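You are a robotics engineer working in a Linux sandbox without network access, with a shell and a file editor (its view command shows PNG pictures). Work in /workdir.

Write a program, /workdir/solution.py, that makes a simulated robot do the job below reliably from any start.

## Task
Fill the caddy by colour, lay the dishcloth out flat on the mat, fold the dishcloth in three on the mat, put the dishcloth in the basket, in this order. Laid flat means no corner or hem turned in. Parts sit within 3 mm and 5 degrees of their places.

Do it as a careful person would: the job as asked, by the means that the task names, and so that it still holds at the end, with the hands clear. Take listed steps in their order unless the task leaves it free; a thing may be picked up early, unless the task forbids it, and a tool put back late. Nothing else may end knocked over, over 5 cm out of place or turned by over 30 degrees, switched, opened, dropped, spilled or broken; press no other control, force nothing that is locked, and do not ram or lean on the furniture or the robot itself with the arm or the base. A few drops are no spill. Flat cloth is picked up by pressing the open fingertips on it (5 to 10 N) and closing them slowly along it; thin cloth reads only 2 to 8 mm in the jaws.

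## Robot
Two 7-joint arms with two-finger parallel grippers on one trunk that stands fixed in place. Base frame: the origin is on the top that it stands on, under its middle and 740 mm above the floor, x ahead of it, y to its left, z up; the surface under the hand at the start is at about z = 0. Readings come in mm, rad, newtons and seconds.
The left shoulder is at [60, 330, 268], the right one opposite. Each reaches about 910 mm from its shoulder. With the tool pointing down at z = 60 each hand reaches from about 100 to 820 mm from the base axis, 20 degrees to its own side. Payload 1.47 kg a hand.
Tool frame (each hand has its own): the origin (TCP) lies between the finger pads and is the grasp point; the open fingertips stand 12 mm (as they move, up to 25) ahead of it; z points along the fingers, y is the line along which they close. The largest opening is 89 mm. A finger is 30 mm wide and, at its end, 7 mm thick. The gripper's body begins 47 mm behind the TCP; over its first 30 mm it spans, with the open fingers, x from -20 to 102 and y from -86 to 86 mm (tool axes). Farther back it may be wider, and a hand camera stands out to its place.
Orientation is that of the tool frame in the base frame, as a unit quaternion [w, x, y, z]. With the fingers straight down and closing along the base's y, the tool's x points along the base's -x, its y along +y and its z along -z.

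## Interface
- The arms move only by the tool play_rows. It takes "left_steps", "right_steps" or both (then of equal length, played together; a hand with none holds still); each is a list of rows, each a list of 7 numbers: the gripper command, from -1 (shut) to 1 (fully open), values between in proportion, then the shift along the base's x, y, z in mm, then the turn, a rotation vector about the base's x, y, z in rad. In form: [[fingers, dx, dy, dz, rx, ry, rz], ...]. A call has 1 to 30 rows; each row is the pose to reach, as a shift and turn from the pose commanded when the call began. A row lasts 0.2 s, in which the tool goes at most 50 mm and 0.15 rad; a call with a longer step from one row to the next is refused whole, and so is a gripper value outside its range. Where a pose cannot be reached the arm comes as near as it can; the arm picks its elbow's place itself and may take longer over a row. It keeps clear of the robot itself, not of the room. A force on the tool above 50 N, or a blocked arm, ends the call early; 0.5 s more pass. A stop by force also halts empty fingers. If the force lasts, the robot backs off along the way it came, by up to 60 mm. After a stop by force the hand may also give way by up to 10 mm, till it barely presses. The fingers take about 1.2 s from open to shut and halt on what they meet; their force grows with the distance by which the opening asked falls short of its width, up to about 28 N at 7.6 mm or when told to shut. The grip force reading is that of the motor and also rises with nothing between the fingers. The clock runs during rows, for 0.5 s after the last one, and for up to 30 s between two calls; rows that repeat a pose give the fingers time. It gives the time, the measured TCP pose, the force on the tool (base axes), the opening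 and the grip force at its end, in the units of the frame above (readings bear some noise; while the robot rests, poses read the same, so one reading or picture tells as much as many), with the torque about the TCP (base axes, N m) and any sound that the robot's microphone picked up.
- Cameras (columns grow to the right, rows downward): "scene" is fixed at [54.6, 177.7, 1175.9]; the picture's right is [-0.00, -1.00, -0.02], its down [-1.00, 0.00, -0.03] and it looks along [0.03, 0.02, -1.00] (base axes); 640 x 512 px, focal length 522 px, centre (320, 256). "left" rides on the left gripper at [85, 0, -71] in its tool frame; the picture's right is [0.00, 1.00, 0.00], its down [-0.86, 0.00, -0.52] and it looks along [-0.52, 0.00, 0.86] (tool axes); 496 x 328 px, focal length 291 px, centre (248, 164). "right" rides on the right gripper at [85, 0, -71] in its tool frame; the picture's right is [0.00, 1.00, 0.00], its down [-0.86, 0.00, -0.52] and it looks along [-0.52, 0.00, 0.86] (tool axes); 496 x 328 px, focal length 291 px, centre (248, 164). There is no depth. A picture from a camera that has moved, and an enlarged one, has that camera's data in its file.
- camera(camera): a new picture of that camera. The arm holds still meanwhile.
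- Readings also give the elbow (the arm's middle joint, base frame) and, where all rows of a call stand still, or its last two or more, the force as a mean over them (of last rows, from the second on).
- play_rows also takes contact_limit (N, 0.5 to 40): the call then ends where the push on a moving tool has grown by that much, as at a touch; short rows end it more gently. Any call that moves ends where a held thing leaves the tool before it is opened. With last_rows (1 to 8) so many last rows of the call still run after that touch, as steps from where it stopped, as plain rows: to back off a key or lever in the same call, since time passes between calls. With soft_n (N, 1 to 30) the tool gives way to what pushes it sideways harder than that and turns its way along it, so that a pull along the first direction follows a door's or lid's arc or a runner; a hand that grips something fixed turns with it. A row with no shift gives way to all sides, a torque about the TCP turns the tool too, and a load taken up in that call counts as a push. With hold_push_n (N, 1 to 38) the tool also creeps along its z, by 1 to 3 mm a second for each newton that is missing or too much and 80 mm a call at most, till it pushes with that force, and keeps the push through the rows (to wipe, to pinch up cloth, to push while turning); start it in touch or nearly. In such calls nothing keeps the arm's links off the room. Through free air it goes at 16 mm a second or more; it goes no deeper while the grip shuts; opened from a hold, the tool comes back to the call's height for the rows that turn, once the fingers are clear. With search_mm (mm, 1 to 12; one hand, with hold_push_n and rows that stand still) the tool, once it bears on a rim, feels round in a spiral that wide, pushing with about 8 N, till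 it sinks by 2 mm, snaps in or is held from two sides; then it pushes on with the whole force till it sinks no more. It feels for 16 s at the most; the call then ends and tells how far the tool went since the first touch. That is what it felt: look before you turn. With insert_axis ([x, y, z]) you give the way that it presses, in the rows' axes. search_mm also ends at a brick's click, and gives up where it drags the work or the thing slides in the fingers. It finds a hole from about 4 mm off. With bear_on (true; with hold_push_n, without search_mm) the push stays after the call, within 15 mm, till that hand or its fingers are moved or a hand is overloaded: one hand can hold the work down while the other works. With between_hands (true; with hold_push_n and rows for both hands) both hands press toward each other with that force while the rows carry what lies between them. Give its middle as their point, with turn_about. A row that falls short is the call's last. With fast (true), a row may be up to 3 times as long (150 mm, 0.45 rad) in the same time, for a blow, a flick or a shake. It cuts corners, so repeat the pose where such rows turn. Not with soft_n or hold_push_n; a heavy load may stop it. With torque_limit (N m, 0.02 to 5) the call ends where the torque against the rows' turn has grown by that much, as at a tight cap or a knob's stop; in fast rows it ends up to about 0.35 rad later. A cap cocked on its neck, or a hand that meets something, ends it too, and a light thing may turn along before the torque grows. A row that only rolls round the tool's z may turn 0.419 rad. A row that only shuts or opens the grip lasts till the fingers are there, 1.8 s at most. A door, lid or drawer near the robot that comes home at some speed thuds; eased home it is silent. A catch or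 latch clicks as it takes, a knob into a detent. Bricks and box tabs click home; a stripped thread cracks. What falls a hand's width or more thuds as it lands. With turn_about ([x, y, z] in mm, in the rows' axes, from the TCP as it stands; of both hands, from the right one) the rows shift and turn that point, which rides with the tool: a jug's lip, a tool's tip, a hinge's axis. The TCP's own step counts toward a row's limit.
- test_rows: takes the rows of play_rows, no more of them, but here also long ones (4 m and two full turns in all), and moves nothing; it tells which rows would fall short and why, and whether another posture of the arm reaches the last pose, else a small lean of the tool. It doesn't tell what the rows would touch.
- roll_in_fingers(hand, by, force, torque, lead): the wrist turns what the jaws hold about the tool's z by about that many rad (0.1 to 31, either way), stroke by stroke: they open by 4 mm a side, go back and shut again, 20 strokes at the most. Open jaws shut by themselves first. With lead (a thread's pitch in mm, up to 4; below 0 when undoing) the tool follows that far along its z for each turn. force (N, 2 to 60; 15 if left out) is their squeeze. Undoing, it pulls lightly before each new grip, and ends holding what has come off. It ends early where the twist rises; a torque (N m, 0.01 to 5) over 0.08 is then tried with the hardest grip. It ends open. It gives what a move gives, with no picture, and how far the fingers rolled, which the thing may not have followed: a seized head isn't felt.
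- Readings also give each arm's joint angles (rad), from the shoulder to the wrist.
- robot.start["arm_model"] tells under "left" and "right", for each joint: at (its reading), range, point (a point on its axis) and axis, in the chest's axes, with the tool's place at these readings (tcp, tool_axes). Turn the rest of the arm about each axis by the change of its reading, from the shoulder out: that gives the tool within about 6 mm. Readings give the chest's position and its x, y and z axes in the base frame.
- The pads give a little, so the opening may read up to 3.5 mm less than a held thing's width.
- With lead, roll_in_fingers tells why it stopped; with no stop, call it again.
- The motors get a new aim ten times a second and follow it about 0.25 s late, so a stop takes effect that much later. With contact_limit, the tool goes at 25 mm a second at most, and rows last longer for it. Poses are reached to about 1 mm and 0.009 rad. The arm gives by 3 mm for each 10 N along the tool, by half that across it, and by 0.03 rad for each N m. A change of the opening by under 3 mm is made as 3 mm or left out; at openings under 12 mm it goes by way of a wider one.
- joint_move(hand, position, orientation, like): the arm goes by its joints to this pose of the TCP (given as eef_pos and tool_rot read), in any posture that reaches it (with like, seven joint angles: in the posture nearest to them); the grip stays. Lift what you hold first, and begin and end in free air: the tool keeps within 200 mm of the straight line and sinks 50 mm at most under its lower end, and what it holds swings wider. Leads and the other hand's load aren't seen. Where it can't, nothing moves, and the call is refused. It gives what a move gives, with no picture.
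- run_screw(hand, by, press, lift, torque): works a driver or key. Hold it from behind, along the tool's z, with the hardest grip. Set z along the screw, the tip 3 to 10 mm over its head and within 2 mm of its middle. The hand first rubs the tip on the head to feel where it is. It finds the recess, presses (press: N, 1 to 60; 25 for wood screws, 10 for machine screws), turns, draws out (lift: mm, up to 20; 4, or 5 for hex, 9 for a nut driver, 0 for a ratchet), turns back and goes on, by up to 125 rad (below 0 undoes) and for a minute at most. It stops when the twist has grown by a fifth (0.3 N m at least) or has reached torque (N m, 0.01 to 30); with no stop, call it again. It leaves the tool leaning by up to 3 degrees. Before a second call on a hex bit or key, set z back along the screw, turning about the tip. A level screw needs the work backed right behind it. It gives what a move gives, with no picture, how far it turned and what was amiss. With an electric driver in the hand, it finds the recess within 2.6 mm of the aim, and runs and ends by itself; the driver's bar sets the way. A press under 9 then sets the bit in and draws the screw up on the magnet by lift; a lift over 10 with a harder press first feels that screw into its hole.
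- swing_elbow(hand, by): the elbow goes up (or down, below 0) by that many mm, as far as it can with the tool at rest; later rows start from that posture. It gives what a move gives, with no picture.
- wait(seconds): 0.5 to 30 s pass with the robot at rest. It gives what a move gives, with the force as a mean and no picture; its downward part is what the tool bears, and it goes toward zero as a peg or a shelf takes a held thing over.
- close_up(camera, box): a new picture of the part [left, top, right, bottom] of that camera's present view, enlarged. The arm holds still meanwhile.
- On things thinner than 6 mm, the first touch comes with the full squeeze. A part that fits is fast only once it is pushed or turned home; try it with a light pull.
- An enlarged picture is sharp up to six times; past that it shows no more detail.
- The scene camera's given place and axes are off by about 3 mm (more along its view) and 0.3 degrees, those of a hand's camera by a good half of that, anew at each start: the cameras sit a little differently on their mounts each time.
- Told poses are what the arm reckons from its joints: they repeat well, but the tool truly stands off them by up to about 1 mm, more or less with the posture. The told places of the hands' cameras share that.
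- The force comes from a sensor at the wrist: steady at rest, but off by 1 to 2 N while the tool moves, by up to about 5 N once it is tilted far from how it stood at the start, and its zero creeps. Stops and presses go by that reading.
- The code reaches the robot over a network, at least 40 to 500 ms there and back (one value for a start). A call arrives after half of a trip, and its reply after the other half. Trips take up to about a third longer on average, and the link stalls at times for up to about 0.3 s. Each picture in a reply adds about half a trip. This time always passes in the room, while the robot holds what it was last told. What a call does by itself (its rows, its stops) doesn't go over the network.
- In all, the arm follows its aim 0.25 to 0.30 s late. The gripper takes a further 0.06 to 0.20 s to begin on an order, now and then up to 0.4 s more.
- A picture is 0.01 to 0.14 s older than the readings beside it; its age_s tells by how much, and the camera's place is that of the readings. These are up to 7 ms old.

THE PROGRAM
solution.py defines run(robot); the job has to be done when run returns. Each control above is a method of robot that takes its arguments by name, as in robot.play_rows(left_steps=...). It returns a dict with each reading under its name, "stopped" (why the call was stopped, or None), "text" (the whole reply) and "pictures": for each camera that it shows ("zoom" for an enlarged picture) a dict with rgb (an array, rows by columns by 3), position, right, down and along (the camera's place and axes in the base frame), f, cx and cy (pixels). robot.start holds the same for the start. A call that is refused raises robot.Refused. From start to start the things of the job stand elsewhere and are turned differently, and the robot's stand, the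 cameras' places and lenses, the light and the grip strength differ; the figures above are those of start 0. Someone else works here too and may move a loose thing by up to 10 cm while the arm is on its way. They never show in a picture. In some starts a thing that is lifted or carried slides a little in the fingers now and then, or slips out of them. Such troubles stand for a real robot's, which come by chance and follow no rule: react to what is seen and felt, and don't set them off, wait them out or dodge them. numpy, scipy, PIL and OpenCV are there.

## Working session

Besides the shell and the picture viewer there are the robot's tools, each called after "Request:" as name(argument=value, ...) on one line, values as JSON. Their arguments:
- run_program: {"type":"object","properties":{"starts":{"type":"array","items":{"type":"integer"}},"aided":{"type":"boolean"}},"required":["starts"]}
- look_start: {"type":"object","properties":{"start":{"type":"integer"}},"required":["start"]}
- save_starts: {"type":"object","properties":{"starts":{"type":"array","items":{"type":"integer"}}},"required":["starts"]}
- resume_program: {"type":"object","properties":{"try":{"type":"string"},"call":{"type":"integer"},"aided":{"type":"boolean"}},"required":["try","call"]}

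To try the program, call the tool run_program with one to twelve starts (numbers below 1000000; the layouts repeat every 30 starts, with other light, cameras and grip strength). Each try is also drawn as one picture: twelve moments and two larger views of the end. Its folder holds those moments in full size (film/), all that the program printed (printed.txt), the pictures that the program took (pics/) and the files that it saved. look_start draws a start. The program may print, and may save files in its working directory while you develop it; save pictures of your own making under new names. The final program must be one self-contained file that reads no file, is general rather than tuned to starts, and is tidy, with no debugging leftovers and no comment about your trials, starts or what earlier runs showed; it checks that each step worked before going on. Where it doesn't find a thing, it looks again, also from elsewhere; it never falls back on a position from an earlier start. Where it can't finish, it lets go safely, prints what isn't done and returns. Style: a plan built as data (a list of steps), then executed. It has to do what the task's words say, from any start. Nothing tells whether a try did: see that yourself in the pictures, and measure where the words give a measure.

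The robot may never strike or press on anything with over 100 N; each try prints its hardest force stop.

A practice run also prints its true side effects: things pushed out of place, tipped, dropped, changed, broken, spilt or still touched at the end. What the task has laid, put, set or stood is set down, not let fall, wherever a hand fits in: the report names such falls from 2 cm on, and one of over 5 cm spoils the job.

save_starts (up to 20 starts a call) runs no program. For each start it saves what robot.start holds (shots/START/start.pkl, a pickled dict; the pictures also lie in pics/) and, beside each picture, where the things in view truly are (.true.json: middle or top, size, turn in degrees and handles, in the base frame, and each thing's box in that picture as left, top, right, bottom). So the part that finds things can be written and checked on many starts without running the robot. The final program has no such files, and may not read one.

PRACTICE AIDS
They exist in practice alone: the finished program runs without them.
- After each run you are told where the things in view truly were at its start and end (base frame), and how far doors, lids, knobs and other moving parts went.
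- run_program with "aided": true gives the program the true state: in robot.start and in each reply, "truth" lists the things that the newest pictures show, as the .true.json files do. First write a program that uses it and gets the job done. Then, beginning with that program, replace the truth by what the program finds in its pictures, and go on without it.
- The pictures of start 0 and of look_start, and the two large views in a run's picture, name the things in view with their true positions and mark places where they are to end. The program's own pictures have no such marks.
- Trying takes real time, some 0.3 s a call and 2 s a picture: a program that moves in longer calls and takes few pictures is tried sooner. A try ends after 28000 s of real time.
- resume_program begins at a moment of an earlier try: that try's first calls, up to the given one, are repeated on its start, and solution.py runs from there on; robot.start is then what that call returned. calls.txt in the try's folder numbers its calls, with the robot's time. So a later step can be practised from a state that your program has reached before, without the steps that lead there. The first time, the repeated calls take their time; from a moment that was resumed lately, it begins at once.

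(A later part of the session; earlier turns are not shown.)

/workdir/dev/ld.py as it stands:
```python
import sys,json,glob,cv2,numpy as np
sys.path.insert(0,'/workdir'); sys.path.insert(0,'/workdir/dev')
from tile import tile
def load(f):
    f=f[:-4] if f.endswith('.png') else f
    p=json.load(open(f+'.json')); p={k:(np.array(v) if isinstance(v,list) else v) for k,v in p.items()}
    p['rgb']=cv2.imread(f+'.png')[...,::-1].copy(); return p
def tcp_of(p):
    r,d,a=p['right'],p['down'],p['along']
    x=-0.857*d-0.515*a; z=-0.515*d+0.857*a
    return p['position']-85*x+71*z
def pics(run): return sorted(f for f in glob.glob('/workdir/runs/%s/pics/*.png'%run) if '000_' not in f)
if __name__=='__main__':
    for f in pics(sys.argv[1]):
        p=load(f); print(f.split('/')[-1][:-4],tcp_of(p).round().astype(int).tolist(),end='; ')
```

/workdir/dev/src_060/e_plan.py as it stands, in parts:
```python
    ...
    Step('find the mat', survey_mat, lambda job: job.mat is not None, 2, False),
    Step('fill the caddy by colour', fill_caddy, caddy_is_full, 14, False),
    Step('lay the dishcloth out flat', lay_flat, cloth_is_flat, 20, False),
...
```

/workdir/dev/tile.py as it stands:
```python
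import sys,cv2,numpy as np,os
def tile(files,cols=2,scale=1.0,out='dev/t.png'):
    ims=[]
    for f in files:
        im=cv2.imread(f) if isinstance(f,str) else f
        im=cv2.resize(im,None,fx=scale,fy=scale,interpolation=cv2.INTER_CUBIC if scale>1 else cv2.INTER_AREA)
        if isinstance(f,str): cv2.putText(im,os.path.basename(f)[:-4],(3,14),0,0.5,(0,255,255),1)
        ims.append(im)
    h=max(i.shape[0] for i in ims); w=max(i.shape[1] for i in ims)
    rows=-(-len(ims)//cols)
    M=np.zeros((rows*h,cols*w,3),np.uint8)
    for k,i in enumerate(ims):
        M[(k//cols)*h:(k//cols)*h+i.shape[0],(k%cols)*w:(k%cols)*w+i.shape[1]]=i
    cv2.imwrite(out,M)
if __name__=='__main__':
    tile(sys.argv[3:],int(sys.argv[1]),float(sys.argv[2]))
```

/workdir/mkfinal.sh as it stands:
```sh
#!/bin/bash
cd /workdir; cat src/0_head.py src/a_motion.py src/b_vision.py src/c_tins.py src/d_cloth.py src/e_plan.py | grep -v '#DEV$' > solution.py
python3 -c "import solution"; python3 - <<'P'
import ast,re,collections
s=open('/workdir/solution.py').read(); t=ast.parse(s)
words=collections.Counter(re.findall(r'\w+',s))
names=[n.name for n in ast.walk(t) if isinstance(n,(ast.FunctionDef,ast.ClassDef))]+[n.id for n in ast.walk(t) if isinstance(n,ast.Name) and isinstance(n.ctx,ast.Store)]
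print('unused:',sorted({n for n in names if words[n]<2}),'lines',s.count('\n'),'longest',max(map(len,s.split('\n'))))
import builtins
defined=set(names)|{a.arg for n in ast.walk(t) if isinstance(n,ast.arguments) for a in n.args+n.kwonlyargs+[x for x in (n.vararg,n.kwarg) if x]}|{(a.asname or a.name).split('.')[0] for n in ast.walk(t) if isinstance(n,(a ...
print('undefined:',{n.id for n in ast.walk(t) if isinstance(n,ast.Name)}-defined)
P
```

Request:
run_program(starts=[89,87,61,86,60,62], aided=true)

```text
start 89: the program ran to its end; ended at 225 s after 143 calls; force stops 0; side effects: none; picture: runs/067_start89/film.png
truly, at the start (base frame, mm): mint tin middle [222.0, -125.0, 36.0], turned 125.0 degrees; assam tin middle [434.0, -120.0, 36.0], turned 44.0 degrees; rooibos tin middle [75.0, -102.0, 36.0], turned 131.0 degrees; camomile tin middle [363.0, -116.0, 36.0], turned 72.0 degrees; jasmine tin middle [296.0, -118.0, 36.0], turned 97.0 degrees; dishcloth middle [268.0, 566.0, 23.0], its own corners [[150.0, 472.0, 9.0], [392.0, 529.0, 13.0], [385.0, 662.0, 9.0], [136.0, 620.0, 9.0]], 32% lying open; cloth basket top [241.0, 566.0, 8.0], turned 96.0 degrees; basket middle [241.0, 566.0, 21.0], turned 96.0 degrees
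truly, at the end (base frame, mm): mint tin middle [411.0, -238.0, 42.0], turned 125.0 degrees; assam tin middle [353.0, -238.0, 42.0], turned 44.0 degrees; rooibos tin middle [294.0, -238.0, 42.0], turned 129.0 degrees; camomile tin middle [236.0, -237.0, 42.0], turned 66.0 degrees; jasmine tin middle [178.0, -238.0, 42.0], turned 97.0 degrees; dishcloth middle [268.0, 566.0, 23.0], its own corners [[150.0, 472.0, 9.0], [392.0, 529.0, 13.0], [385.0, 662.0, 9.0], [136.0, 620.0, 9.0]], 32% lying open; cloth basket top [241.0, 566.0, 8.0], turned 96.0 degrees; tea caddy middle [295.0, -225.0, 14.0], turned 90.0 degrees
spot [  85. -212.]
101 bring 10 26 -155 [  84.8 -207.8]
full after 1

start 87: the program ran to its end; ended at 219 s after 135 calls; force stops 0; side effects: none; picture: runs/067_start87/film.png
truly, at the start (base frame, mm): mint tin middle [225.0, -119.0, 36.0], turned 122.0 degrees; assam tin middle [443.0, -135.0, 36.0], turned 59.0 degrees; rooibos tin middle [89.0, -116.0, 36.0], turned 133.0 degrees; camomile tin middle [359.0, -130.0, 36.0], turned 52.0 degrees; jasmine tin middle [291.0, -140.0, 36.0], turned 101.0 degrees; dishcloth middle [249.0, 570.0, 23.0], its own corners [[112.0, 506.0, 9.0], [360.0, 505.0, 13.0], [385.0, 636.0, 9.0], [133.0, 653.0, 9.0]], 33% lying open; mat top [280.0, 180.0, 3.0], turned 90.0 degrees; cloth basket top [223.0, 576.0, 8.0], turned 83.0 degrees; basket middle [223.0, 576.0, 21.0], turned 83.0 degrees; tea caddy middle [295.0, -225.0, 14.0], turned 90.0 degrees
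truly, at the end (base frame, mm): mint tin middle [411.0, -237.0, 42.0], turned 122.0 degrees; assam tin middle [353.0, -237.0, 42.0], turned 60.0 degrees; rooibos tin middle [296.0, -237.0, 42.0], turned 133.0 degrees; camomile tin middle [236.0, -236.0, 42.0], turned 52.0 degrees; jasmine tin middle [180.0, -237.0, 42.0], turned 101.0 degrees; dishcloth middle [249.0, 570.0, 23.0], its own corners [[112.0, 506.0, 9.0], [360.0, 505.0, 13.0], [385.0, 636.0, 9.0], [133.0, 653.0, 9.0]], 33% lying open; cloth basket top [223.0, 576.0, 8.0], turned 83.0 degrees; tea caddy middle [295.0, -225.0, 14.0], turned 90.0 degrees
spot [ 117. -232.]
99 bring 10 14 -130 [ 117.2 -232. ]
full after 1

start 61: the program ran to its end; ended at 217 s after 145 calls; force stops 0; side effects: none; picture: runs/067_start61/film.png
truly, at the start (base frame, mm): mint tin middle [225.0, -135.0, 36.0], turned 129.0 degrees; assam tin middle [433.0, -124.0, 36.0], turned 53.0 degrees; rooibos tin middle [91.0, -122.0, 36.0], turned 154.0 degrees; camomile tin middle [355.0, -127.0, 36.0], turned 84.0 degrees; jasmine tin middle [290.0, -114.0, 36.0], turned 96.0 degrees; dishcloth middle [280.0, 585.0, 23.0], its own corners [[148.0, 512.0, 9.0], [396.0, 528.0, 13.0], [411.0, 660.0, 9.0], [159.0, 660.0, 9.0]], 32% lying open; mat top [280.0, 180.0, 3.0], turned 90.0 degrees; cloth basket top [254.0, 589.0, 8.0], turned 87.0 degrees; basket middle [254.0, 589.0, 21.0], turned 87.0 degrees; tea caddy middle [295.0, -225.0, 14.0], turned 90.0 degrees
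truly, at the end (base frame, mm): mint tin middle [411.0, -238.0, 42.0], turned 129.0 degrees; assam tin middle [354.0, -237.0, 42.0], turned 53.0 degrees; rooibos tin middle [296.0, -237.0, 42.0], turned 154.0 degrees; camomile tin middle [236.0, -237.0, 42.0], turned 83.0 degrees; jasmine tin middle [179.0, -237.0, 42.0], turned 96.0 degrees; dishcloth middle [280.0, 585.0, 23.0], its own corners [[148.0, 512.0, 9.0], [396.0, 528.0, 13.0], [411.0, 660.0, 9.0], [159.0, 660.0, 9.0]], 32% lying open; mat top [280.0, 180.0, 3.0], turned 90.0 degrees; cloth basket top [254.0, 589.0, 8.0], turned 87.0 degrees; tea caddy middle [295.0, -225.0, 14.0], turned 90.0 degrees
spot [  55. -195.]
103 bring 10 26 -155 [  54.8 -192.5]
full after 1

start 86: the program ran to its end; ended at 348 s after 187 calls; force stops 0; side effects: none; picture: runs/067_start86/film.png
truly, at the start (base frame, mm): mint tin middle [222.0, -125.0, 36.0], turned 125.0 degrees; assam tin middle [434.0, -124.0, 36.0], turned 44.0 degrees; rooibos tin middle [105.0, -114.0, 36.0], turned 144.0 degrees; camomile tin middle [364.0, -125.0, 36.0], turned 80.0 degrees; jasmine tin middle [290.0, -140.0, 36.0], turned 95.0 degrees; dishcloth middle [297.0, 609.0, 23.0], its own corners [[190.0, 504.0, 9.0], [424.0, 585.0, 13.0], [403.0, 717.0, 9.0], [160.0, 650.0, 9.0]], 32% lying open; cloth basket top [271.0, 606.0, 8.0], turned 102.0 degrees; basket middle [271.0, 606.0, 21.0], turned 102.0 degrees; tea caddy middle [295.0, -225.0, 14.0], turned 90.0 degrees
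truly, at the end (base frame, mm): mint tin middle [412.0, -238.0, 42.0], turned 126.0 degrees; assam tin middle [353.0, -236.0, 42.0], turned 45.0 degrees; rooibos tin middle [294.0, -236.0, 42.0], turned 146.0 degrees; camomile tin middle [237.0, -236.0, 42.0], turned 81.0 degrees; jasmine tin middle [179.0, -236.0, 42.0], turned 96.0 degrees; dishcloth middle [297.0, 609.0, 23.0], its own corners [[190.0, 504.0, 9.0], [424.0, 585.0, 13.0], [403.0, 717.0, 9.0], [160.0, 650.0, 9.0]], 32% lying open; cloth basket top [271.0, 606.0, 8.0], turned 102.0 degrees; tea caddy middle [295.0, -225.0, 14.0], turned 90.0 degrees
spot [ 100. -195.]
Setback: a tin slid in the fingers
Setback: a tin slid in the fingers
Setback: a tin slid in the fingers
full after 4

start 60: the program ran to its end; ended at 220 s after 135 calls; force stops 0; side effects: none; picture: runs/067_start60/film.png
truly, at the start (base frame, mm): mint tin middle [223.0, -126.0, 36.0], turned 129.0 degrees; assam tin middle [440.0, -123.0, 36.0], turned 40.0 degrees; rooibos tin middle [100.0, -140.0, 36.0], turned 160.0 degrees; camomile tin middle [358.0, -137.0, 36.0], turned 84.0 degrees; jasmine tin middle [293.0, -125.0, 36.0], turned 100.0 degrees; dishcloth middle [304.0, 585.0, 23.0], its own corners [[164.0, 529.0, 9.0], [412.0, 515.0, 13.0], [444.0, 644.0, 9.0], [193.0, 675.0, 9.0]], 32% lying open; cloth basket top [278.0, 593.0, 8.0], turned 80.0 degrees; basket middle [278.0, 593.0, 21.0], turned 80.0 degrees; tea caddy middle [295.0, -225.0, 14.0], turned 90.0 degrees
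truly, at the end (base frame, mm): mint tin middle [411.0, -238.0, 42.0], turned 130.0 degrees; assam tin middle [354.0, -238.0, 42.0], turned 41.0 degrees; rooibos tin middle [295.0, -238.0, 42.0], turned 160.0 degrees; camomile tin middle [238.0, -238.0, 42.0], turned 84.0 degrees; jasmine tin middle [180.0, -238.0, 42.0], turned 100.0 degrees; dishcloth middle [304.0, 585.0, 23.0], its own corners [[164.0, 529.0, 9.0], [412.0, 515.0, 13.0], [444.0, 644.0, 9.0], [193.0, 675.0, 9.0]], 32% lying open; cloth basket top [278.0, 593.0, 8.0], turned 80.0 degrees; tea caddy middle [295.0, -225.0, 14.0], turned 90.0 degrees
spot [  25. -168.]
100 bring 10 14 -155 [  26.5 -167.5]
full after 1

start 62: the program ran to its end; ended at 223 s after 134 calls; force stops 0; side effects: none; picture: runs/067_start62/film.png
truly, at the start (base frame, mm): mint tin middle [222.0, -125.0, 36.0], turned 125.0 degrees; assam tin middle [437.0, -134.0, 36.0], turned 47.0 degrees; rooibos tin middle [99.0, -135.0, 36.0], turned 158.0 degrees; camomile tin middle [365.0, -145.0, 36.0], turned 90.0 degrees; jasmine tin middle [291.0, -129.0, 36.0], turned 105.0 degrees; dishcloth middle [264.0, 593.0, 23.0], its own corners [[139.0, 510.0, 9.0], [384.0, 547.0, 13.0], [388.0, 680.0, 9.0], [137.0, 658.0, 9.0]], 32% lying open; mat top [280.0, 180.0, 3.0], turned 90.0 degrees; cloth basket top [237.0, 595.0, 8.0], turned 92.0 degrees; basket middle [237.0, 595.0, 21.0], turned 92.0 degrees; tea caddy middle [295.0, -225.0, 14.0], turned 90.0 degrees
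truly, at the end (base frame, mm): mint tin middle [411.0, -237.0, 42.0], turned 125.0 degrees; assam tin middle [353.0, -238.0, 42.0], turned 48.0 degrees; rooibos tin middle [294.0, -238.0, 42.0], turned 157.0 degrees; camomile tin middle [237.0, -237.0, 42.0], turned 91.0 degrees; jasmine tin middle [178.0, -237.0, 42.0], turned 105.0 degrees; dishcloth middle [264.0, 593.0, 23.0], its own corners [[139.0, 510.0, 9.0], [384.0, 547.0, 13.0], [388.0, 680.0, 9.0], [137.0, 658.0, 9.0]], 32% lying open; cloth basket top [237.0, 595.0, 8.0], turned 92.0 degrees; tea caddy middle [295.0, -225.0, 14.0], turned 90.0 degrees
spot [ 45. -95.]
102 bring 10 14 -180 [ 45.8 -95.8]
full after 1
```

```bash
cd /workdir && grep -h -c WALL runs/067_*/log.txt; sed -n '5,24p' runs/067_start86/log.txt | grep -v pic | cut -c1-170; sed -i "s/caddy_is_full, 14, False/caddy_is_full, 24, False/" src/e_plan.py; ./mkfinal.sh; diff dev/final_060.py solution.py
```

```text
0
0
0
0
0
0
  5  18.3 move left [ 279.2 -137.7  413.9 -269.9   -0.1  -31.1] F [0.2 0.3 0. ] gap 88.8 q -0.04 -0.41 0.82 1.86 0.72 1.21 -0.92
  8  27.4 move left [ 100.4 -119.9  120.3 -117.8  -12.   -23.3] F [0.1 0.  0.1] gap 62.0 q 0.50 -0.20 0.92 2.54 0.95 0.52 1.73
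  9  31.1 STOP stopped in row 2 (left hand): the force on the tool changed by as much as was asked; the commanded pose now li
  9  31.1 move left [ 100.5 -120.9   61.6 -118.1  -12.   -23.2] F [-0.7  0.   2. ] gap 62.0 q 0.51 0.07 0.96 2.57 0.92 0.23 1.67
 10  33.1 jaws left [ 101.5 -120.8   61.7 -118.1  -12.1  -22.9] F [ 0.2  0.  -0.1] gap 0.0 
 11  37.9 move left [  94.9 -204.2   49.9 -118.1  -12.5  -23. ] F [-0.1  0.2  0.2] gap 0.0 q 0.87 0.34 0.61 2.33 0.47 0.18 2.05
 12  39.2 move left [  94.8 -203.8   37.9 -118.1  -12.5  -23. ] F [-0.2  0.4  0.1] gap 0.0 q 0.88 0.38 0.60 2.33 0.46 0.15 2.04
 13  41.1 jaws left [  94.8 -204.1   38.3 -118.   -12.   -22.9] F [0.1 0.2 0.4] gap 56.1 
 14  45.0 move left [ 180.2 -110.   200.4 -169.9   -0.2   -0. ] F [0.4 0.2 0. ] gap 56.1 q 0.64 -0.05 0.66 2.09 0.04 1.09 1.45
 15  46.1 move right [ 399.4 -480.3  350.3  -59.9   -0.2   -0.1] F [ 0.  -0.6 -0.3] gap 88.8 q 0.58 -0.52 -0.73 1.95 -0.34 1.59 -2.18
 16  50.0 move left [ 280.2 -136.5  414.2 -270.4    0.   -31.2] F [0.5 0.3 0.1] gap 88.8 q 0.74 -0.26 0.22 1.90 0.40 1.07 -0.72
 18  55.0 move left [ 178.3 -233.5  136.6 -179.2   -0.     0.1] F [ 0.  -0.1  0.4] gap 62.0 q 1.00 0.45 0.43 1.69 -0.21 1.06 1.51
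 20  57.3 move left [ 289.2 -136.1  163.3 -179.8    0.1   -0.3] F [ 0.3 -0.1  0.3] gap 62.0 q 0.76 0.21 0.38 1.92 -0.09 1.03 1.18
 22  59.2 move left [ 288.6 -139.3   92.2 -180.2   -0.1    0.2] F [-0.1 -0.2  0.3] gap 62.0 q 0.78 0.33 0.36 1.98 -0.15 0.86 1.22
 24  63.5 move left [ 287.4 -138.3   25.6 -180.2    0.     0. ] F [0.  0.5 0. ] gap 62.0 q 0.81 0.45 0.33 2.03 -0.22 0.70 1.27
unused: [] lines 1286 longest 133
undefined: set()
639c639
< TIN_VIEWS = [((280, -160), -270), ((340, -90), -255), ((240, -90), -275), ((320, -220), -245)]
---
> TIN_VIEWS = [((280, -160), -270), ((340, -90), -255), ((240, -90), -275), ((220, -150), -262)]
645d644
< CRAMPED = 72                  # at a lesser x the robot's own body is in the way of an upright hand
656c655,667
<         return self.axis is None and length(self.place - self.hole) < 10
---
>         return self.axis is None and length(self.place - self.hole) < 12
> 
> 
> def see_tins(job, xy, yaw):
>     """The tins that show from above xy."""
>     picture = job.survey('left', xy, yaw)
>     tops, lids, lying = (Plan(picture, job.cast['left'], (230, -130), (290, 290), z) for z in (CADDY_TOP, TIN_HEIGHT, TIN_RADIUS))
>     tins = []
>     for hole, label, colour in find_slots(tops, job.row):
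>         place = find_tin(lids, colour)
>         found = find_fallen_tin(lying, colour, label) if place is None else (place, None)
>         tins += [Tin(hole, label, colour, *found)] if found else []
>     return tins
659a671
>     """The five tins. One that is partly hidden may seem to lie, so a lying one is looked at from a second place."""
661,668c673,676
<     for xy, yaw in TIN_VIEWS:
<         picture = job.survey('left', xy, yaw)
<         tops, lids, lying = (Plan(picture, job.cast['left'], (230, -130), (290, 290), z) for z in (CADDY_TOP, TIN_HEIGHT, TIN_RADIUS))
<         tins = []
<         for hole, label, colour in find_slots(tops, job.row):
<             place = find_tin(lids, colour)
<             found = find_fallen_tin(lying, colour, label) if place is None else (place, None)
<             tins += [Tin(hole, label, colour, *found)] if found else []
---
>     sightings = []
>     for view in TIN_VIEWS:
>         tins = see_tins(job, *view)
>         job.arms.centre_elbow('left')
671,672c679,689
<             return tins
<     raise Setback('the caddy and its five tins are not all in sight')
---
>             sightings.append(tins)
>             if len(sightings) == 2 or all(tin.axis is None for tin in tins):
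>                 break
>     if not sightings:
>         raise Setback('the caddy and its five tins are not all in sight')
>     return sightings[-1]
> 
> 
> def is_cramped(place, margin=0):
>     """Whether the robot's post or its right arm is in the way of an upright left hand."""
>     return min(place[0] - 72, (place - ARM_BASE['right']) @ unit(48) - 145) < margin
720c737,738
<     hover(arms, tin.place, TIN_HEIGHT + LOOK_FROM, -180)
---
>     lookout = np.array([135, max(tin.place[1], -160)])
>     hover(arms, lookout, TIN_HEIGHT + LOOK_FROM, np.clip(heading(lookout - tin.place), 0, 65) - 180)
722c740
<     if place is None or place[0] > CRAMPED + 10:
---
>     if place is None or not is_cramped(place, 10):
724c742,743
<     for lean, yaw in itertools.product((14, 26), (-180, -205, -230, -255)):
---
>     to_arm = unit(heading(ARM_BASE['right'] - place))
>     for spare, lean, yaw in itertools.product((10, 0), (14, 26), (-180, -205, -230, -255, -155, -130, -112)):
727c746
<         if arms.reaches('left', *way_in, *way_out):
---
>         if arms.reaches('left', *way_in, at(place + spare * to_arm, 95), *way_out):
756c775
<         if tin.place is None or tin.place[0] < CRAMPED - 10:
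---
>         if tin.place is None or is_cramped(tin.place, -10):
839,840c858,859
<     for tin in sorted(tins, key=lambda tin: tin.place[0] < CRAMPED):
<         if tin.place[0] < CRAMPED:
---
>     for tin in sorted((tin for tin in tins if not tin.is_home()), key=lambda tin: is_cramped(tin.place)):
>         if is_cramped(tin.place):
842,843c861
<         if not tin.is_home():
<             put_tin_home(job, tin, others(tin))
---
>         put_tin_home(job, tin, others(tin))
1223c1241
<     Step('fill the caddy by colour', fill_caddy, caddy_is_full, 14, False),
---
>     Step('fill the caddy by colour', fill_caddy, caddy_is_full, 24, False),
```

```bash
cd /workdir && cp solution.py dev/final_068.py && rm -rf dev/src_068 && cp -r src dev/src_068
```

```text
(no output)
```

Request:
run_program(starts=[89,96,97,98,99,100,101,102,103,104,105,106], aided=false)

```text
start 89: the program ran to its end; ended at 717 s after 369 calls; force stops 0; side effects: none; picture: runs/068_start89/film.png
truly, at the start (base frame, mm): mint tin middle [222.0, -125.0, 36.0], turned 125.0 degrees; assam tin middle [434.0, -120.0, 36.0], turned 44.0 degrees; rooibos tin middle [75.0, -102.0, 36.0], turned 131.0 degrees; camomile tin middle [363.0, -116.0, 36.0], turned 72.0 degrees; jasmine tin middle [296.0, -118.0, 36.0], turned 97.0 degrees; dishcloth middle [268.0, 566.0, 23.0], its own corners [[150.0, 472.0, 9.0], [392.0, 529.0, 13.0], [385.0, 662.0, 9.0], [136.0, 620.0, 9.0]], 32% lying open; cloth basket top [241.0, 566.0, 8.0], turned 96.0 degrees; basket middle [241.0, 566.0, 21.0], turned 96.0 degrees
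truly, at the end (base frame, mm): mint tin middle [411.0, -238.0, 42.0], turned 118.0 degrees; assam tin middle [354.0, -238.0, 42.0], turned 41.0 degrees; rooibos tin middle [295.0, -237.0, 42.0], turned 130.0 degrees; camomile tin middle [236.0, -236.0, 42.0], turned 72.0 degrees; jasmine tin middle [179.0, -237.0, 42.0], turned 98.0 degrees; dishcloth middle [207.0, 560.0, 13.0], its own corners [[362.0, 492.0, 16.0], [332.0, 631.0, 32.0], [55.0, 617.0, 22.0], [83.0, 481.0, 11.0]], 35% lying open; mat top [280.0, 180.0, 3.0], turned 90.0 degrees; cloth basket top [218.0, 559.0, 8.0], turned 94.0 degrees; tea caddy middle [295.0, -225.0, 14.0], turned 90.0 degrees; basket middle [218.0, 559.0, 21.0], turned 94.0 degrees
Done: find the mat
Setback: a tin slid in the fingers
Done: fill the caddy by colour
Setback: a corner of the cloth could not be pinched
Done: lay the dishcloth out flat
Done: fold the dishcloth in three
Done: put the dishcloth in the basket

start 96: the program ran to its end; ended at 424 s after 216 calls; force stops 0; side effects: none; picture: runs/068_start96/film.png
truly, at the start (base frame, mm): mint tin middle [222.0, -125.0, 36.0], turned 125.0 degrees; assam tin middle [445.0, -128.0, 36.0], turned 51.0 degrees; rooibos tin middle [139.0, -134.0, 36.0], turned 157.0 degrees; camomile tin middle [369.0, -125.0, 36.0], turned 65.0 degrees; jasmine tin middle [293.0, -134.0, 36.0], turned 101.0 degrees; dishcloth middle [253.0, 607.0, 23.0], its own corners [[153.0, 495.0, 9.0], [382.0, 591.0, 13.0], [353.0, 721.0, 9.0], [115.0, 638.0, 9.0]], 32% lying open; mat top [280.0, 180.0, 3.0], turned 90.0 degrees; cloth basket top [227.0, 602.0, 8.0], turned 106.0 degrees; tea caddy middle [295.0, -225.0, 14.0], turned 90.0 degrees; basket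 middle [227.0, 602.0, 21.0], turned 106.0 degrees
truly, at the end (base frame, mm): mint tin middle [411.0, -237.0, 42.0], turned 125.0 degrees; assam tin middle [352.0, -237.0, 42.0], turned 51.0 degrees; rooibos tin middle [295.0, -237.0, 42.0], turned 157.0 degrees; camomile tin middle [236.0, -236.0, 42.0], turned 65.0 degrees; jasmine tin middle [179.0, -236.0, 42.0], turned 101.0 degrees; dishcloth middle [233.0, 600.0, 13.0], its own corners [[371.0, 707.0, 9.0], [389.0, 575.0, 9.0], [114.0, 483.0, 15.0], [92.0, 642.0, 13.0]], 38% lying open; mat top [280.0, 180.0, 3.0], turned 90.0 degrees; cloth basket top [227.0, 602.0, 8.0], turned 106.0 degrees; tea caddy middle [295.0, -225.0, 14.0], turned 90.0 degrees; basket middle [227.0, 602.0, 21.0], turned 106.0 degrees
Done: find the mat
Done: fill the caddy by colour
Done: lay the dishcloth out flat
Done: fold the dishcloth in three
Done: put the dishcloth in the basket

start 97: the program ran to its end; ended at 402 s after 217 calls; force stops 0; side effects: none; picture: runs/068_start97/film.png
truly, at the start (base frame, mm): mint tin middle [222.0, -125.0, 36.0], turned 125.0 degrees; assam tin middle [440.0, -130.0, 36.0], turned 47.0 degrees; rooibos tin middle [104.0, -138.0, 36.0], turned -179.0 degrees; camomile tin middle [371.0, -134.0, 36.0], turned 77.0 degrees; jasmine tin middle [311.0, -125.0, 36.0], turned 92.0 degrees; dishcloth middle [308.0, 573.0, 23.0], its own corners [[173.0, 508.0, 9.0], [421.0, 510.0, 13.0], [444.0, 641.0, 9.0], [192.0, 655.0, 9.0]], 32% lying open; mat top [280.0, 180.0, 3.0], turned 90.0 degrees; cloth basket top [282.0, 579.0, 8.0], turned 84.0 degrees; basket middle [282.0, 579.0, 21.0], turned 84.0 degrees; tea caddy middle [295.0, -225.0, 14.0], turned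 90.0 degrees
truly, at the end (base frame, mm): mint tin middle [412.0, -237.0, 42.0], turned 125.0 degrees; assam tin middle [354.0, -237.0, 42.0], turned 48.0 degrees; rooibos tin middle [296.0, -238.0, 42.0], turned -178.0 degrees; camomile tin middle [236.0, -237.0, 42.0], turned 78.0 degrees; jasmine tin middle [178.0, -237.0, 42.0], turned 92.0 degrees; dishcloth middle [280.0, 576.0, 13.0], its own corners [[444.0, 609.0, 9.0], [412.0, 491.0, 9.0], [132.0, 522.0, 13.0], [166.0, 664.0, 32.0]], 37% lying open; mat top [280.0, 180.0, 3.0], turned 90.0 degrees; cloth basket top [282.0, 577.0, 8.0], turned 84.0 degrees; tea caddy middle [295.0, -225.0, 14.0], turned 90.0 degrees; basket middle [282.0, 577.0, 21.0], turned 84.0 degrees
Done: find the mat
Done: fill the caddy by colour
Done: lay the dishcloth out flat
Done: fold the dishcloth in three
Done: put the dishcloth in the basket

start 98: the program ran to its end; ended at 472 s after 218 calls; force stops 0; side effects: none; picture: runs/068_start98/film.png
truly, at the start (base frame, mm): mint tin middle [222.0, -125.0, 36.0], turned 125.0 degrees; assam tin middle [442.0, -126.0, 36.0], turned 41.0 degrees; rooibos tin middle [86.0, -131.0, 36.0], turned 174.0 degrees; camomile tin middle [372.0, -112.0, 36.0], turned 77.0 degrees; jasmine tin middle [290.0, -141.0, 36.0], turned 104.0 degrees; dishcloth middle [271.0, 586.0, 23.0], its own corners [[133.0, 528.0, 9.0], [380.0, 516.0, 13.0], [410.0, 646.0, 9.0], [160.0, 674.0, 9.0]], 32% lying open; mat top [280.0, 180.0, 3.0], turned 90.0 degrees; cloth basket top [246.0, 593.0, 8.0], turned 81.0 degrees; basket middle [246.0, 593.0, 21.0], turned 81.0 degrees
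truly, at the end (base frame, mm): mint tin middle [410.0, -238.0, 42.0], turned 126.0 degrees; assam tin middle [352.0, -237.0, 42.0], turned 41.0 degrees; rooibos tin middle [294.0, -238.0, 42.0], turned 175.0 degrees; camomile tin middle [236.0, -238.0, 42.0], turned 78.0 degrees; jasmine tin middle [179.0, -238.0, 42.0], turned 105.0 degrees; dishcloth middle [246.0, 592.0, 14.0], its own corners [[411.0, 635.0, 20.0], [377.0, 510.0, 10.0], [85.0, 534.0, 13.0], [139.0, 674.0, 28.0]], 37% lying open; mat top [280.0, 180.0, 3.0], turned 90.0 degrees; cloth basket top [246.0, 593.0, 8.0], turned 81.0 degrees; tea caddy middle [295.0, -225.0, 14.0], turned 90.0 degrees; basket middle [246.0, 593.0, 21.0], turned 81.0 degrees
Done: find the mat
Done: fill the caddy by colour
Done: lay the dishcloth out flat
Done: fold the dishcloth in three
Done: put the dishcloth in the basket

start 99: the program ran to its end; ended at 525 s after 258 calls; force stops 0; side effects: none; picture: runs/068_start99/film.png
truly, at the start (base frame, mm): mint tin middle [223.0, -125.0, 36.0], turned 123.0 degrees; assam tin middle [440.0, -116.0, 36.0], turned 53.0 degrees; rooibos tin middle [145.0, -125.0, 36.0], turned 157.0 degrees; camomile tin middle [369.0, -126.0, 36.0], turned 72.0 degrees; jasmine tin middle [296.0, -132.0, 36.0], turned 84.0 degrees; dishcloth middle [241.0, 606.0, 23.0], its own corners [[123.0, 512.0, 9.0], [365.0, 569.0, 13.0], [357.0, 703.0, 9.0], [109.0, 660.0, 9.0]], 32% lying open; mat top [280.0, 180.0, 3.0], turned 90.0 degrees; cloth basket top [214.0, 605.0, 8.0], turned 97.0 degrees; basket middle [214.0, 605.0, 21.0], turned 97.0 degrees; tea caddy middle [295.0, -225.0, 14.0], turned 90.0 degrees
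truly, at the end (base frame, mm): mint tin middle [410.0, -238.0, 42.0], turned 123.0 degrees; assam tin middle [353.0, -237.0, 42.0], turned 53.0 degrees; rooibos tin middle [293.0, -237.0, 42.0], turned 157.0 degrees; camomile tin middle [236.0, -237.0, 42.0], turned 71.0 degrees; jasmine tin middle [179.0, -236.0, 42.0], turned 84.0 degrees; dishcloth middle [200.0, 598.0, 19.0], its own corners [[324.0, 681.0, 19.0], [343.0, 599.0, 9.0], [99.0, 515.0, 13.0], [63.0, 639.0, 32.0]], 31% lying open; mat top [280.0, 180.0, 3.0], turned 90.0 degrees; cloth basket top [214.0, 604.0, 8.0], turned 97.0 degrees; tea caddy middle [295.0, -225.0, 14.0], turned 90.0 degrees; basket middle [214.0, 604.0, 21.0], turned 97.0 degrees
Done: find the mat
Setback: a tin slid in the fingers
Setback: a tin slid in the fingers
Done: fill the caddy by colour
Done: lay the dishcloth out flat
Done: fold the dishcloth in three
Done: put the dishcloth in the basket

start 100: the program ran to its end; ended at 438 s after 215 calls; force stops 0; side effects: none; picture: runs/068_start100/film.png
truly, at the start (base frame, mm): mint tin middle [222.0, -125.0, 36.0], turned 125.0 degrees; assam tin middle [443.0, -120.0, 36.0], turned 44.0 degrees; rooibos tin middle [120.0, -130.0, 36.0], turned 172.0 degrees; camomile tin middle [377.0, -120.0, 36.0], turned 80.0 degrees; jasmine tin middle [302.0, -130.0, 36.0], turned 90.0 degrees; dishcloth middle [197.0, 582.0, 23.0], its own corners [[89.0, 478.0, 9.0], [324.0, 556.0, 13.0], [305.0, 689.0, 9.0], [61.0, 624.0, 9.0]], 32% lying open; cloth basket top [171.0, 579.0, 8.0], turned 102.0 degrees; basket middle [171.0, 579.0, 21.0], turned 102.0 degrees; tea caddy middle [295.0, -225.0, 14.0], turned 90.0 degrees
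truly, at the end (base frame, mm): mint tin middle [411.0, -238.0, 42.0], turned 125.0 degrees; assam tin middle [353.0, -237.0, 42.0], turned 45.0 degrees; rooibos tin middle [296.0, -237.0, 42.0], turned 172.0 degrees; camomile tin middle [237.0, -238.0, 42.0], turned 81.0 degrees; jasmine tin middle [179.0, -237.0, 42.0], turned 91.0 degrees; dishcloth middle [168.0, 581.0, 13.0], its own corners [[311.0, 671.0, 9.0], [315.0, 557.0, 9.0], [70.0, 471.0, 12.0], [30.0, 627.0, 13.0]], 37% lying open; mat top [280.0, 180.0, 3.0], turned 90.0 degrees; cloth basket top [171.0, 579.0, 8.0], turned 102.0 degrees; tea caddy middle [295.0, -225.0, 14.0], turned 90.0 degrees; basket middle [171.0, 579.0, 21.0], turned 102.0 degrees
Done: find the mat
Done: fill the caddy by colour
Done: lay the dishcloth out flat
Done: fold the dishcloth in three
Done: put the dishcloth in the basket

start 101: the program ran to its end; ended at 458 s after 228 calls; force stops 0; side effects: none; picture: runs/068_start101/film.png
truly, at the start (base frame, mm): mint tin middle [222.0, -125.0, 36.0], turned 125.0 degrees; assam tin middle [443.0, -120.0, 36.0], turned 47.0 degrees; rooibos tin middle [112.0, -132.0, 36.0], turned -177.0 degrees; camomile tin middle [362.0, -128.0, 36.0], turned 67.0 degrees; jasmine tin middle [295.0, -118.0, 36.0], turned 85.0 degrees; dishcloth middle [277.0, 584.0, 23.0], its own corners [[153.0, 500.0, 9.0], [398.0, 539.0, 13.0], [401.0, 672.0, 9.0], [150.0, 648.0, 9.0]], 32% lying open; mat top [280.0, 180.0, 3.0], turned 90.0 degrees; cloth basket top [250.0, 586.0, 8.0], turned 92.0 degrees; basket middle [250.0, 586.0, 21.0], turned 92.0 degrees; tea caddy middle [295.0, -225.0, 14.0], turned 90.0 degrees
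truly, at the end (base frame, mm): mint tin middle [411.0, -237.0, 42.0], turned 125.0 degrees; assam tin middle [353.0, -237.0, 42.0], turned 48.0 degrees; rooibos tin middle [294.0, -237.0, 42.0], turned -176.0 degrees; camomile tin middle [237.0, -237.0, 42.0], turned 68.0 degrees; jasmine tin middle [179.0, -238.0, 42.0], turned 85.0 degrees; dishcloth middle [249.0, 583.0, 13.0], its own corners [[394.0, 677.0, 16.0], [398.0, 529.0, 10.0], [112.0, 484.0, 16.0], [122.0, 640.0, 38.0]], 39% lying open; mat top [280.0, 180.0, 3.0], turned 90.0 degrees; cloth basket top [251.0, 584.0, 8.0], turned 92.0 degrees; tea caddy middle [295.0, -225.0, 14.0], turned 90.0 degrees; basket middle [251.0, 584.0, 21.0], turned 92.0 degrees
Done: find the mat
Done: fill the caddy by colour
Done: lay the dishcloth out flat
Done: fold the dishcloth in three
Done: put the dishcloth in the basket

start 102: the program ran to its end; ended at 438 s after 213 calls; force stops 0; side effects: none; picture: runs/068_start102/film.png
truly, at the start (base frame, mm): mint tin middle [222.0, -116.0, 36.0], turned 128.0 degrees; assam tin middle [433.0, -128.0, 36.0], turned 52.0 degrees; rooibos tin middle [121.0, -127.0, 36.0], turned 158.0 degrees; camomile tin middle [363.0, -128.0, 36.0], turned 76.0 degrees; jasmine tin middle [288.0, -135.0, 36.0], turned 96.0 degrees; dishcloth middle [200.0, 603.0, 23.0], its own corners [[88.0, 502.0, 9.0], [326.0, 573.0, 13.0], [311.0, 706.0, 9.0], [65.0, 649.0, 9.0]], 32% lying open; mat top [280.0, 180.0, 3.0], turned 90.0 degrees; cloth basket top [173.0, 601.0, 8.0], turned 100.0 degrees; tea caddy middle [295.0, -225.0, 14.0], turned 90.0 degrees
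truly, at the end (base frame, mm): mint tin middle [412.0, -237.0, 42.0], turned 127.0 degrees; assam tin middle [353.0, -237.0, 42.0], turned 53.0 degrees; rooibos tin middle [296.0, -237.0, 42.0], turned 158.0 degrees; camomile tin middle [237.0, -237.0, 42.0], turned 77.0 degrees; jasmine tin middle [179.0, -238.0, 42.0], turned 97.0 degrees; dishcloth middle [180.0, 586.0, 12.0], its own corners [[317.0, 678.0, 11.0], [334.0, 556.0, 9.0], [51.0, 490.0, 17.0], [46.0, 622.0, 35.0]], 36% lying open; mat top [280.0, 180.0, 3.0], turned 90.0 degrees; cloth basket top [175.0, 589.0, 8.0], turned 100.0 degrees; tea caddy middle [295.0, -225.0, 14.0], turned 90.0 degrees; basket middle [175.0, 589.0, 21.0], turned 100.0 degrees
Done: find the mat
Done: fill the caddy by colour
Done: lay the dishcloth out flat
Done: fold the dishcloth in three
Done: put the dishcloth in the basket

start 103: the program ran to its end; ended at 513 s after 237 calls; force stops 0; side effects: none; picture: runs/068_start103/film.png
truly, at the start (base frame, mm): mint tin middle [225.0, -127.0, 36.0], turned 132.0 degrees; assam tin middle [434.0, -132.0, 36.0], turned 54.0 degrees; rooibos tin middle [117.0, -133.0, 36.0], turned 137.0 degrees; camomile tin middle [364.0, -119.0, 36.0], turned 71.0 degrees; jasmine tin middle [293.0, -125.0, 36.0], turned 100.0 degrees; dishcloth middle [293.0, 566.0, 23.0], its own corners [[158.0, 499.0, 9.0], [407.0, 504.0, 13.0], [427.0, 636.0, 9.0], [175.0, 646.0, 9.0]], 31% lying open; mat top [280.0, 180.0, 3.0], turned 90.0 degrees; cloth basket top [267.0, 571.0, 8.0], turned 85.0 degrees; basket middle [267.0, 571.0, 21.0], turned 85.0 degrees; tea caddy middle [295.0, -225.0, 14.0], turned 90.0 degrees
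truly, at the end (base frame, mm): mint tin middle [411.0, -237.0, 42.0], turned 133.0 degrees; assam tin middle [352.0, -237.0, 42.0], turned 55.0 degrees; rooibos tin middle [295.0, -237.0, 42.0], turned 137.0 degrees; camomile tin middle [236.0, -236.0, 42.0], turned 71.0 degrees; jasmine tin middle [180.0, -236.0, 42.0], turned 100.0 degrees; dishcloth middle [269.0, 564.0, 13.0], its own corners [[425.0, 617.0, 21.0], [408.0, 493.0, 9.0], [117.0, 496.0, 17.0], [141.0, 612.0, 33.0]], 37% lying open; mat top [280.0, 180.0, 3.0], turned 90.0 degrees; cloth basket top [267.0, 569.0, 8.0], turned 85.0 degrees; tea caddy middle [295.0, -225.0, 14.0], turned 90.0 degrees; basket middle [267.0, 569.0, 21.0], turned 85.0 degrees
Done: find the mat
Setback: a tin slid in the fingers
Done: fill the caddy by colour
Done: lay the dishcloth out flat
Done: fold the dishcloth in three
Done: put the dishcloth in the basket

start 104: the program ran to its end; ended at 584 s after 265 calls; force stops 1, the hardest at 50 N; side effects: none; picture: runs/068_start104/film.png
truly, at the start (base frame, mm): mint tin middle [222.0, -125.0, 36.0], turned 125.0 degrees; assam tin middle [446.0, -120.0, 36.0], turned 46.0 degrees; rooibos tin middle [125.0, -138.0, 36.0], turned 153.0 degrees; camomile tin middle [359.0, -140.0, 36.0], turned 70.0 degrees; jasmine tin middle [295.0, -125.0, 36.0], turned 101.0 degrees; dishcloth middle [201.0, 572.0, 23.0], its own corners [[64.0, 510.0, 9.0], [312.0, 506.0, 13.0], [338.0, 637.0, 9.0], [87.0, 657.0, 9.0]], 32% lying open; cloth basket top [175.0, 578.0, 8.0], turned 82.0 degrees; basket middle [175.0, 578.0, 21.0], turned 82.0 degrees; tea caddy middle [295.0, -225.0, 14.0], turned 90.0 degrees
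truly, at the end (base frame, mm): mint tin middle [411.0, -237.0, 42.0], turned 121.0 degrees; assam tin middle [353.0, -236.0, 42.0], turned 46.0 degrees; rooibos tin middle [295.0, -238.0, 42.0], turned 153.0 degrees; dishcloth middle [169.0, 575.0, 15.0], its own corners [[27.0, 660.0, 33.0], [30.0, 539.0, 9.0], [301.0, 490.0, 10.0], [239.0, 566.0, 19.0]], 35% lying open; mat top [280.0, 180.0, 3.0], turned 90.0 degrees; cloth basket top [175.0, 578.0, 8.0], turned 82.0 degrees; tea caddy middle [295.0, -225.0, 14.0], turned 90.0 degrees; basket middle [175.0, 578.0, 21.0], turned 82.0 degrees
Done: find the mat
Done: fill the caddy by colour
Done: lay the dishcloth out flat
Done: fold the dishcloth in three
Done: put the dishcloth in the basket

start 105: the program ran to its end; ended at 494 s after 217 calls; force stops 0; side effects: none; picture: runs/068_start105/film.png
truly, at the start (base frame, mm): mint tin middle [222.0, -125.0, 36.0], turned 125.0 degrees; assam tin middle [442.0, -123.0, 36.0], turned 57.0 degrees; rooibos tin middle [141.0, -135.0, 36.0], turned 147.0 degrees; camomile tin middle [363.0, -129.0, 36.0], turned 77.0 degrees; jasmine tin middle [295.0, -139.0, 36.0], turned 104.0 degrees; dishcloth middle [208.0, 574.0, 23.0], its own corners [[88.0, 483.0, 9.0], [331.0, 534.0, 13.0], [327.0, 667.0, 9.0], [78.0, 631.0, 9.0]], 32% lying open; cloth basket top [181.0, 574.0, 8.0], turned 95.0 degrees; basket middle [181.0, 574.0, 21.0], turned 95.0 degrees; tea caddy middle [295.0, -225.0, 14.0], turned 90.0 degrees
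truly, at the end (base frame, mm): mint tin middle [411.0, -237.0, 42.0], turned 125.0 degrees; assam tin middle [353.0, -237.0, 42.0], turned 58.0 degrees; rooibos tin middle [294.0, -237.0, 42.0], turned 148.0 degrees; camomile tin middle [236.0, -236.0, 42.0], turned 78.0 degrees; jasmine tin middle [179.0, -238.0, 42.0], turned 104.0 degrees; dishcloth middle [180.0, 573.0, 14.0], its own corners [[318.0, 659.0, 9.0], [322.0, 559.0, 9.0], [59.0, 486.0, 13.0], [42.0, 619.0, 36.0]], 33% lying open; mat top [280.0, 180.0, 3.0], turned 90.0 degrees; cloth basket top [182.0, 569.0, 8.0], turned 96.0 degrees; tea caddy middle [295.0, -225.0, 14.0], turned 90.0 degrees; basket middle [182.0, 569.0, 21.0], turned 96.0 degrees
Done: find the mat
Done: fill the caddy by colour
Done: lay the dishcloth out flat
Done: fold the dishcloth in three
Done: put the dishcloth in the basket

start 106: the program ran to its end; ended at 439 s after 217 calls; force stops 0; side effects: none; picture: runs/068_start106/film.png
truly, at the start (base frame, mm): mint tin middle [222.0, -125.0, 36.0], turned 125.0 degrees; assam tin middle [446.0, -128.0, 36.0], turned 49.0 degrees; rooibos tin middle [132.0, -139.0, 36.0], turned 163.0 degrees; camomile tin middle [369.0, -137.0, 36.0], turned 77.0 degrees; jasmine tin middle [294.0, -133.0, 36.0], turned 73.0 degrees; dishcloth middle [242.0, 603.0, 23.0], its own corners [[132.0, 500.0, 9.0], [368.0, 575.0, 13.0], [351.0, 708.0, 9.0], [106.0, 647.0, 9.0]], 32% lying open; cloth basket top [215.0, 600.0, 8.0], turned 101.0 degrees; basket middle [215.0, 600.0, 21.0], turned 101.0 degrees; tea caddy middle [295.0, -225.0, 14.0], turned 90.0 degrees
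truly, at the end (base frame, mm): mint tin middle [411.0, -238.0, 42.0], turned 126.0 degrees; assam tin middle [353.0, -237.0, 42.0], turned 50.0 degrees; rooibos tin middle [295.0, -237.0, 42.0], turned 164.0 degrees; camomile tin middle [237.0, -237.0, 42.0], turned 78.0 degrees; jasmine tin middle [179.0, -237.0, 42.0], turned 73.0 degrees; dishcloth middle [220.0, 588.0, 13.0], its own corners [[351.0, 681.0, 24.0], [372.0, 552.0, 9.0], [109.0, 501.0, 24.0], [76.0, 608.0, 25.0]], 36% lying open; mat top [280.0, 180.0, 3.0], turned 90.0 degrees; cloth basket top [216.0, 595.0, 8.0], turned 100.0 degrees; tea caddy middle [295.0, -225.0, 14.0], turned 90.0 degrees; basket middle [216.0, 595.0, 21.0], turned 100.0 degrees
Done: find the mat
Done: fill the caddy by colour
Done: lay the dishcloth out flat
Done: fold the dishcloth in three
Done: put the dishcloth in the basket
```

```bash
cd /workdir && python3 dev/verify.py 068 && python3 - <<'E'
import cv2,numpy as np
a,b=cv2.imread('dev/v0.png'),cv2.imread('dev/v1.png'); cv2.imwrite('dev/t.png',cv2.resize(np.vstack([a,b]),None,fx=0.85,fy=0.85,interpolation=cv2.INTER_AREA))
E
python3 dev/ld.py 068_start104 | tr ';' '\n' | tail -32 | tr '\n' ';'; echo; python3 dev/ld.py 068_start89 | tr ';' '\n' | tail -42 | tr '\n' ';'
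```

```text
068_start100 passes 2 flat (0.988, [292, 298, 302, 413, 415, 422, 720]) fold (0.353, [307, 319, 321, 132, 137, 149, 741])
068_start101 passes 2 flat (0.967, [285, 293, 302, 407, 412, 419, 669]) fold (0.367, [300, 308, 312, 139, 152, 159, 694])
068_start102 passes 2 flat (1.001, [294, 302, 305, 412, 419, 424, 704]) fold (0.363, [308, 311, 312, 142, 147, 151, 666])
068_start103 passes 2 flat (0.987, [290, 297, 304, 412, 416, 422, 591]) fold (0.365, [302, 308, 311, 145, 149, 154, 630])
068_start104 passes 4 flat (0.972, [289, 296, 302, 406, 413, 420, 700]) fold (0.375, [301, 308, 314, 151, 154, 162, 767])
068_start105 passes 2 flat (0.985, [291, 297, 303, 411, 415, 419, 613]) fold (0.377, [303, 308, 309, 150, 153, 161, 689])
068_start106 passes 2 flat (0.986, [292, 297, 301, 411, 415, 420, 631]) fold (0.362, [300, 308, 311, 144, 150, 152, 648])
068_start89 passes 5 flat (0.972, [288, 294, 301, 406, 413, 422, 545]) fold (0.374, [298, 303, 307, 151, 156, 163, 615])
068_start96 passes 2 flat (0.993, [292, 298, 304, 413, 416, 421, 676]) fold (0.361, [303, 314, 320, 141, 145, 151, 806])
068_start97 passes 2 flat (0.978, [291, 297, 300, 409, 413, 419, 658]) fold (0.354, [300, 308, 312, 140, 146, 149, 792])
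068_start98 passes 2 flat (0.977, [290, 296, 301, 409, 413, 418, 678]) fold (0.354, [300, 310, 313, 141, 147, 150, 848])
068_start99 passes 2 flat (0.962, [289, 294, 299, 404, 413, 420, 679]) fold (0.333, [297, 300, 305, 133, 142, 146, 858])
 124_left [221, -126, 52]; 126_left [222, -125, 88]; 128_left [281, -148, 88]; 131_left [341, -170, 87]; 133_left [399, -193, 88]; 136_left [418, -238, 88]; 144_left [281, -126, 435]; 150_left [267, 589, 415]; 152_left [296, 518, 175]; 167_right [321, 143, 435]; 169_right [177, -46, 176]; 177_left [303, 214, 174]; 194_right [320, 144, 435]; 197_right [171, 41, 175]; 205_left [334, 425, 175]; 220_right [320, 145, 435]; 223_right [206, -10, 174]; 230_left [415, 279, 175]; 246_right [320, 143, 436]; 249_left [443, 261, 175]; 257_left [454, 93, 85]; 258_right [222, 93, 85]; 266_right [320, 145, 435]; 268_right [412, -9, 175]; 277_right [320, 145, 436]; 279_right [441, -23, 175]; 288_right [320, 144, 436]; 291_left [266, 589, 415]; 293_left [488, 36, 175]; 299_right [520, -115, 284]; 310_left [266, 588, 415]; 
 139_left [393, -197, 88]; 146_left [134, -105, 188]; 157_left [287, -237, 164]; 159_left [128, -103, 187]; 161_left [113, -102, 118]; 164_left [115, -102, 53]; 167_left [114, -102, 88]; 169_left [173, -136, 89]; 171_left [231, -168, 89]; 173_left [274, -194, 89]; 181_left [279, -126, 436]; 186_left [265, 588, 416]; 188_left [366, 538, 175]; 202_right [320, 145, 435]; 204_right [372, 43, 176]; 213_left [360, 269, 175]; 223_left [354, 257, 175]; 248_right [320, 144, 435]; 250_right [404, 92, 174]; 258_left [311, 446, 175]; 264_left [313, 441, 175]; 271_left [307, 441, 175]; 277_left [303, 437, 174]; 283_left [301, 438, 175]; 296_right [320, 144, 435]; 298_right [453, 3, 175]; 306_left [355, 239, 176]; 331_right [321, 144, 435]; 333_right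 [276, -19, 174]; 341_left [421, 320, 175]; 365_right [321, 144, 435]; 368_left [434, 260, 175]; 376_left [432, 88, 85]; 377_right [202, 109, 85]; 384_right [320, 145, 436]; 386_right [394, -3, 175]; 395_right [320, 145, 435]; 398_left [264, 589, 415]; 400_left [487, 35, 175]; 405_right [520, -114, 285]; 416_left [264, 588, 416]; 
```

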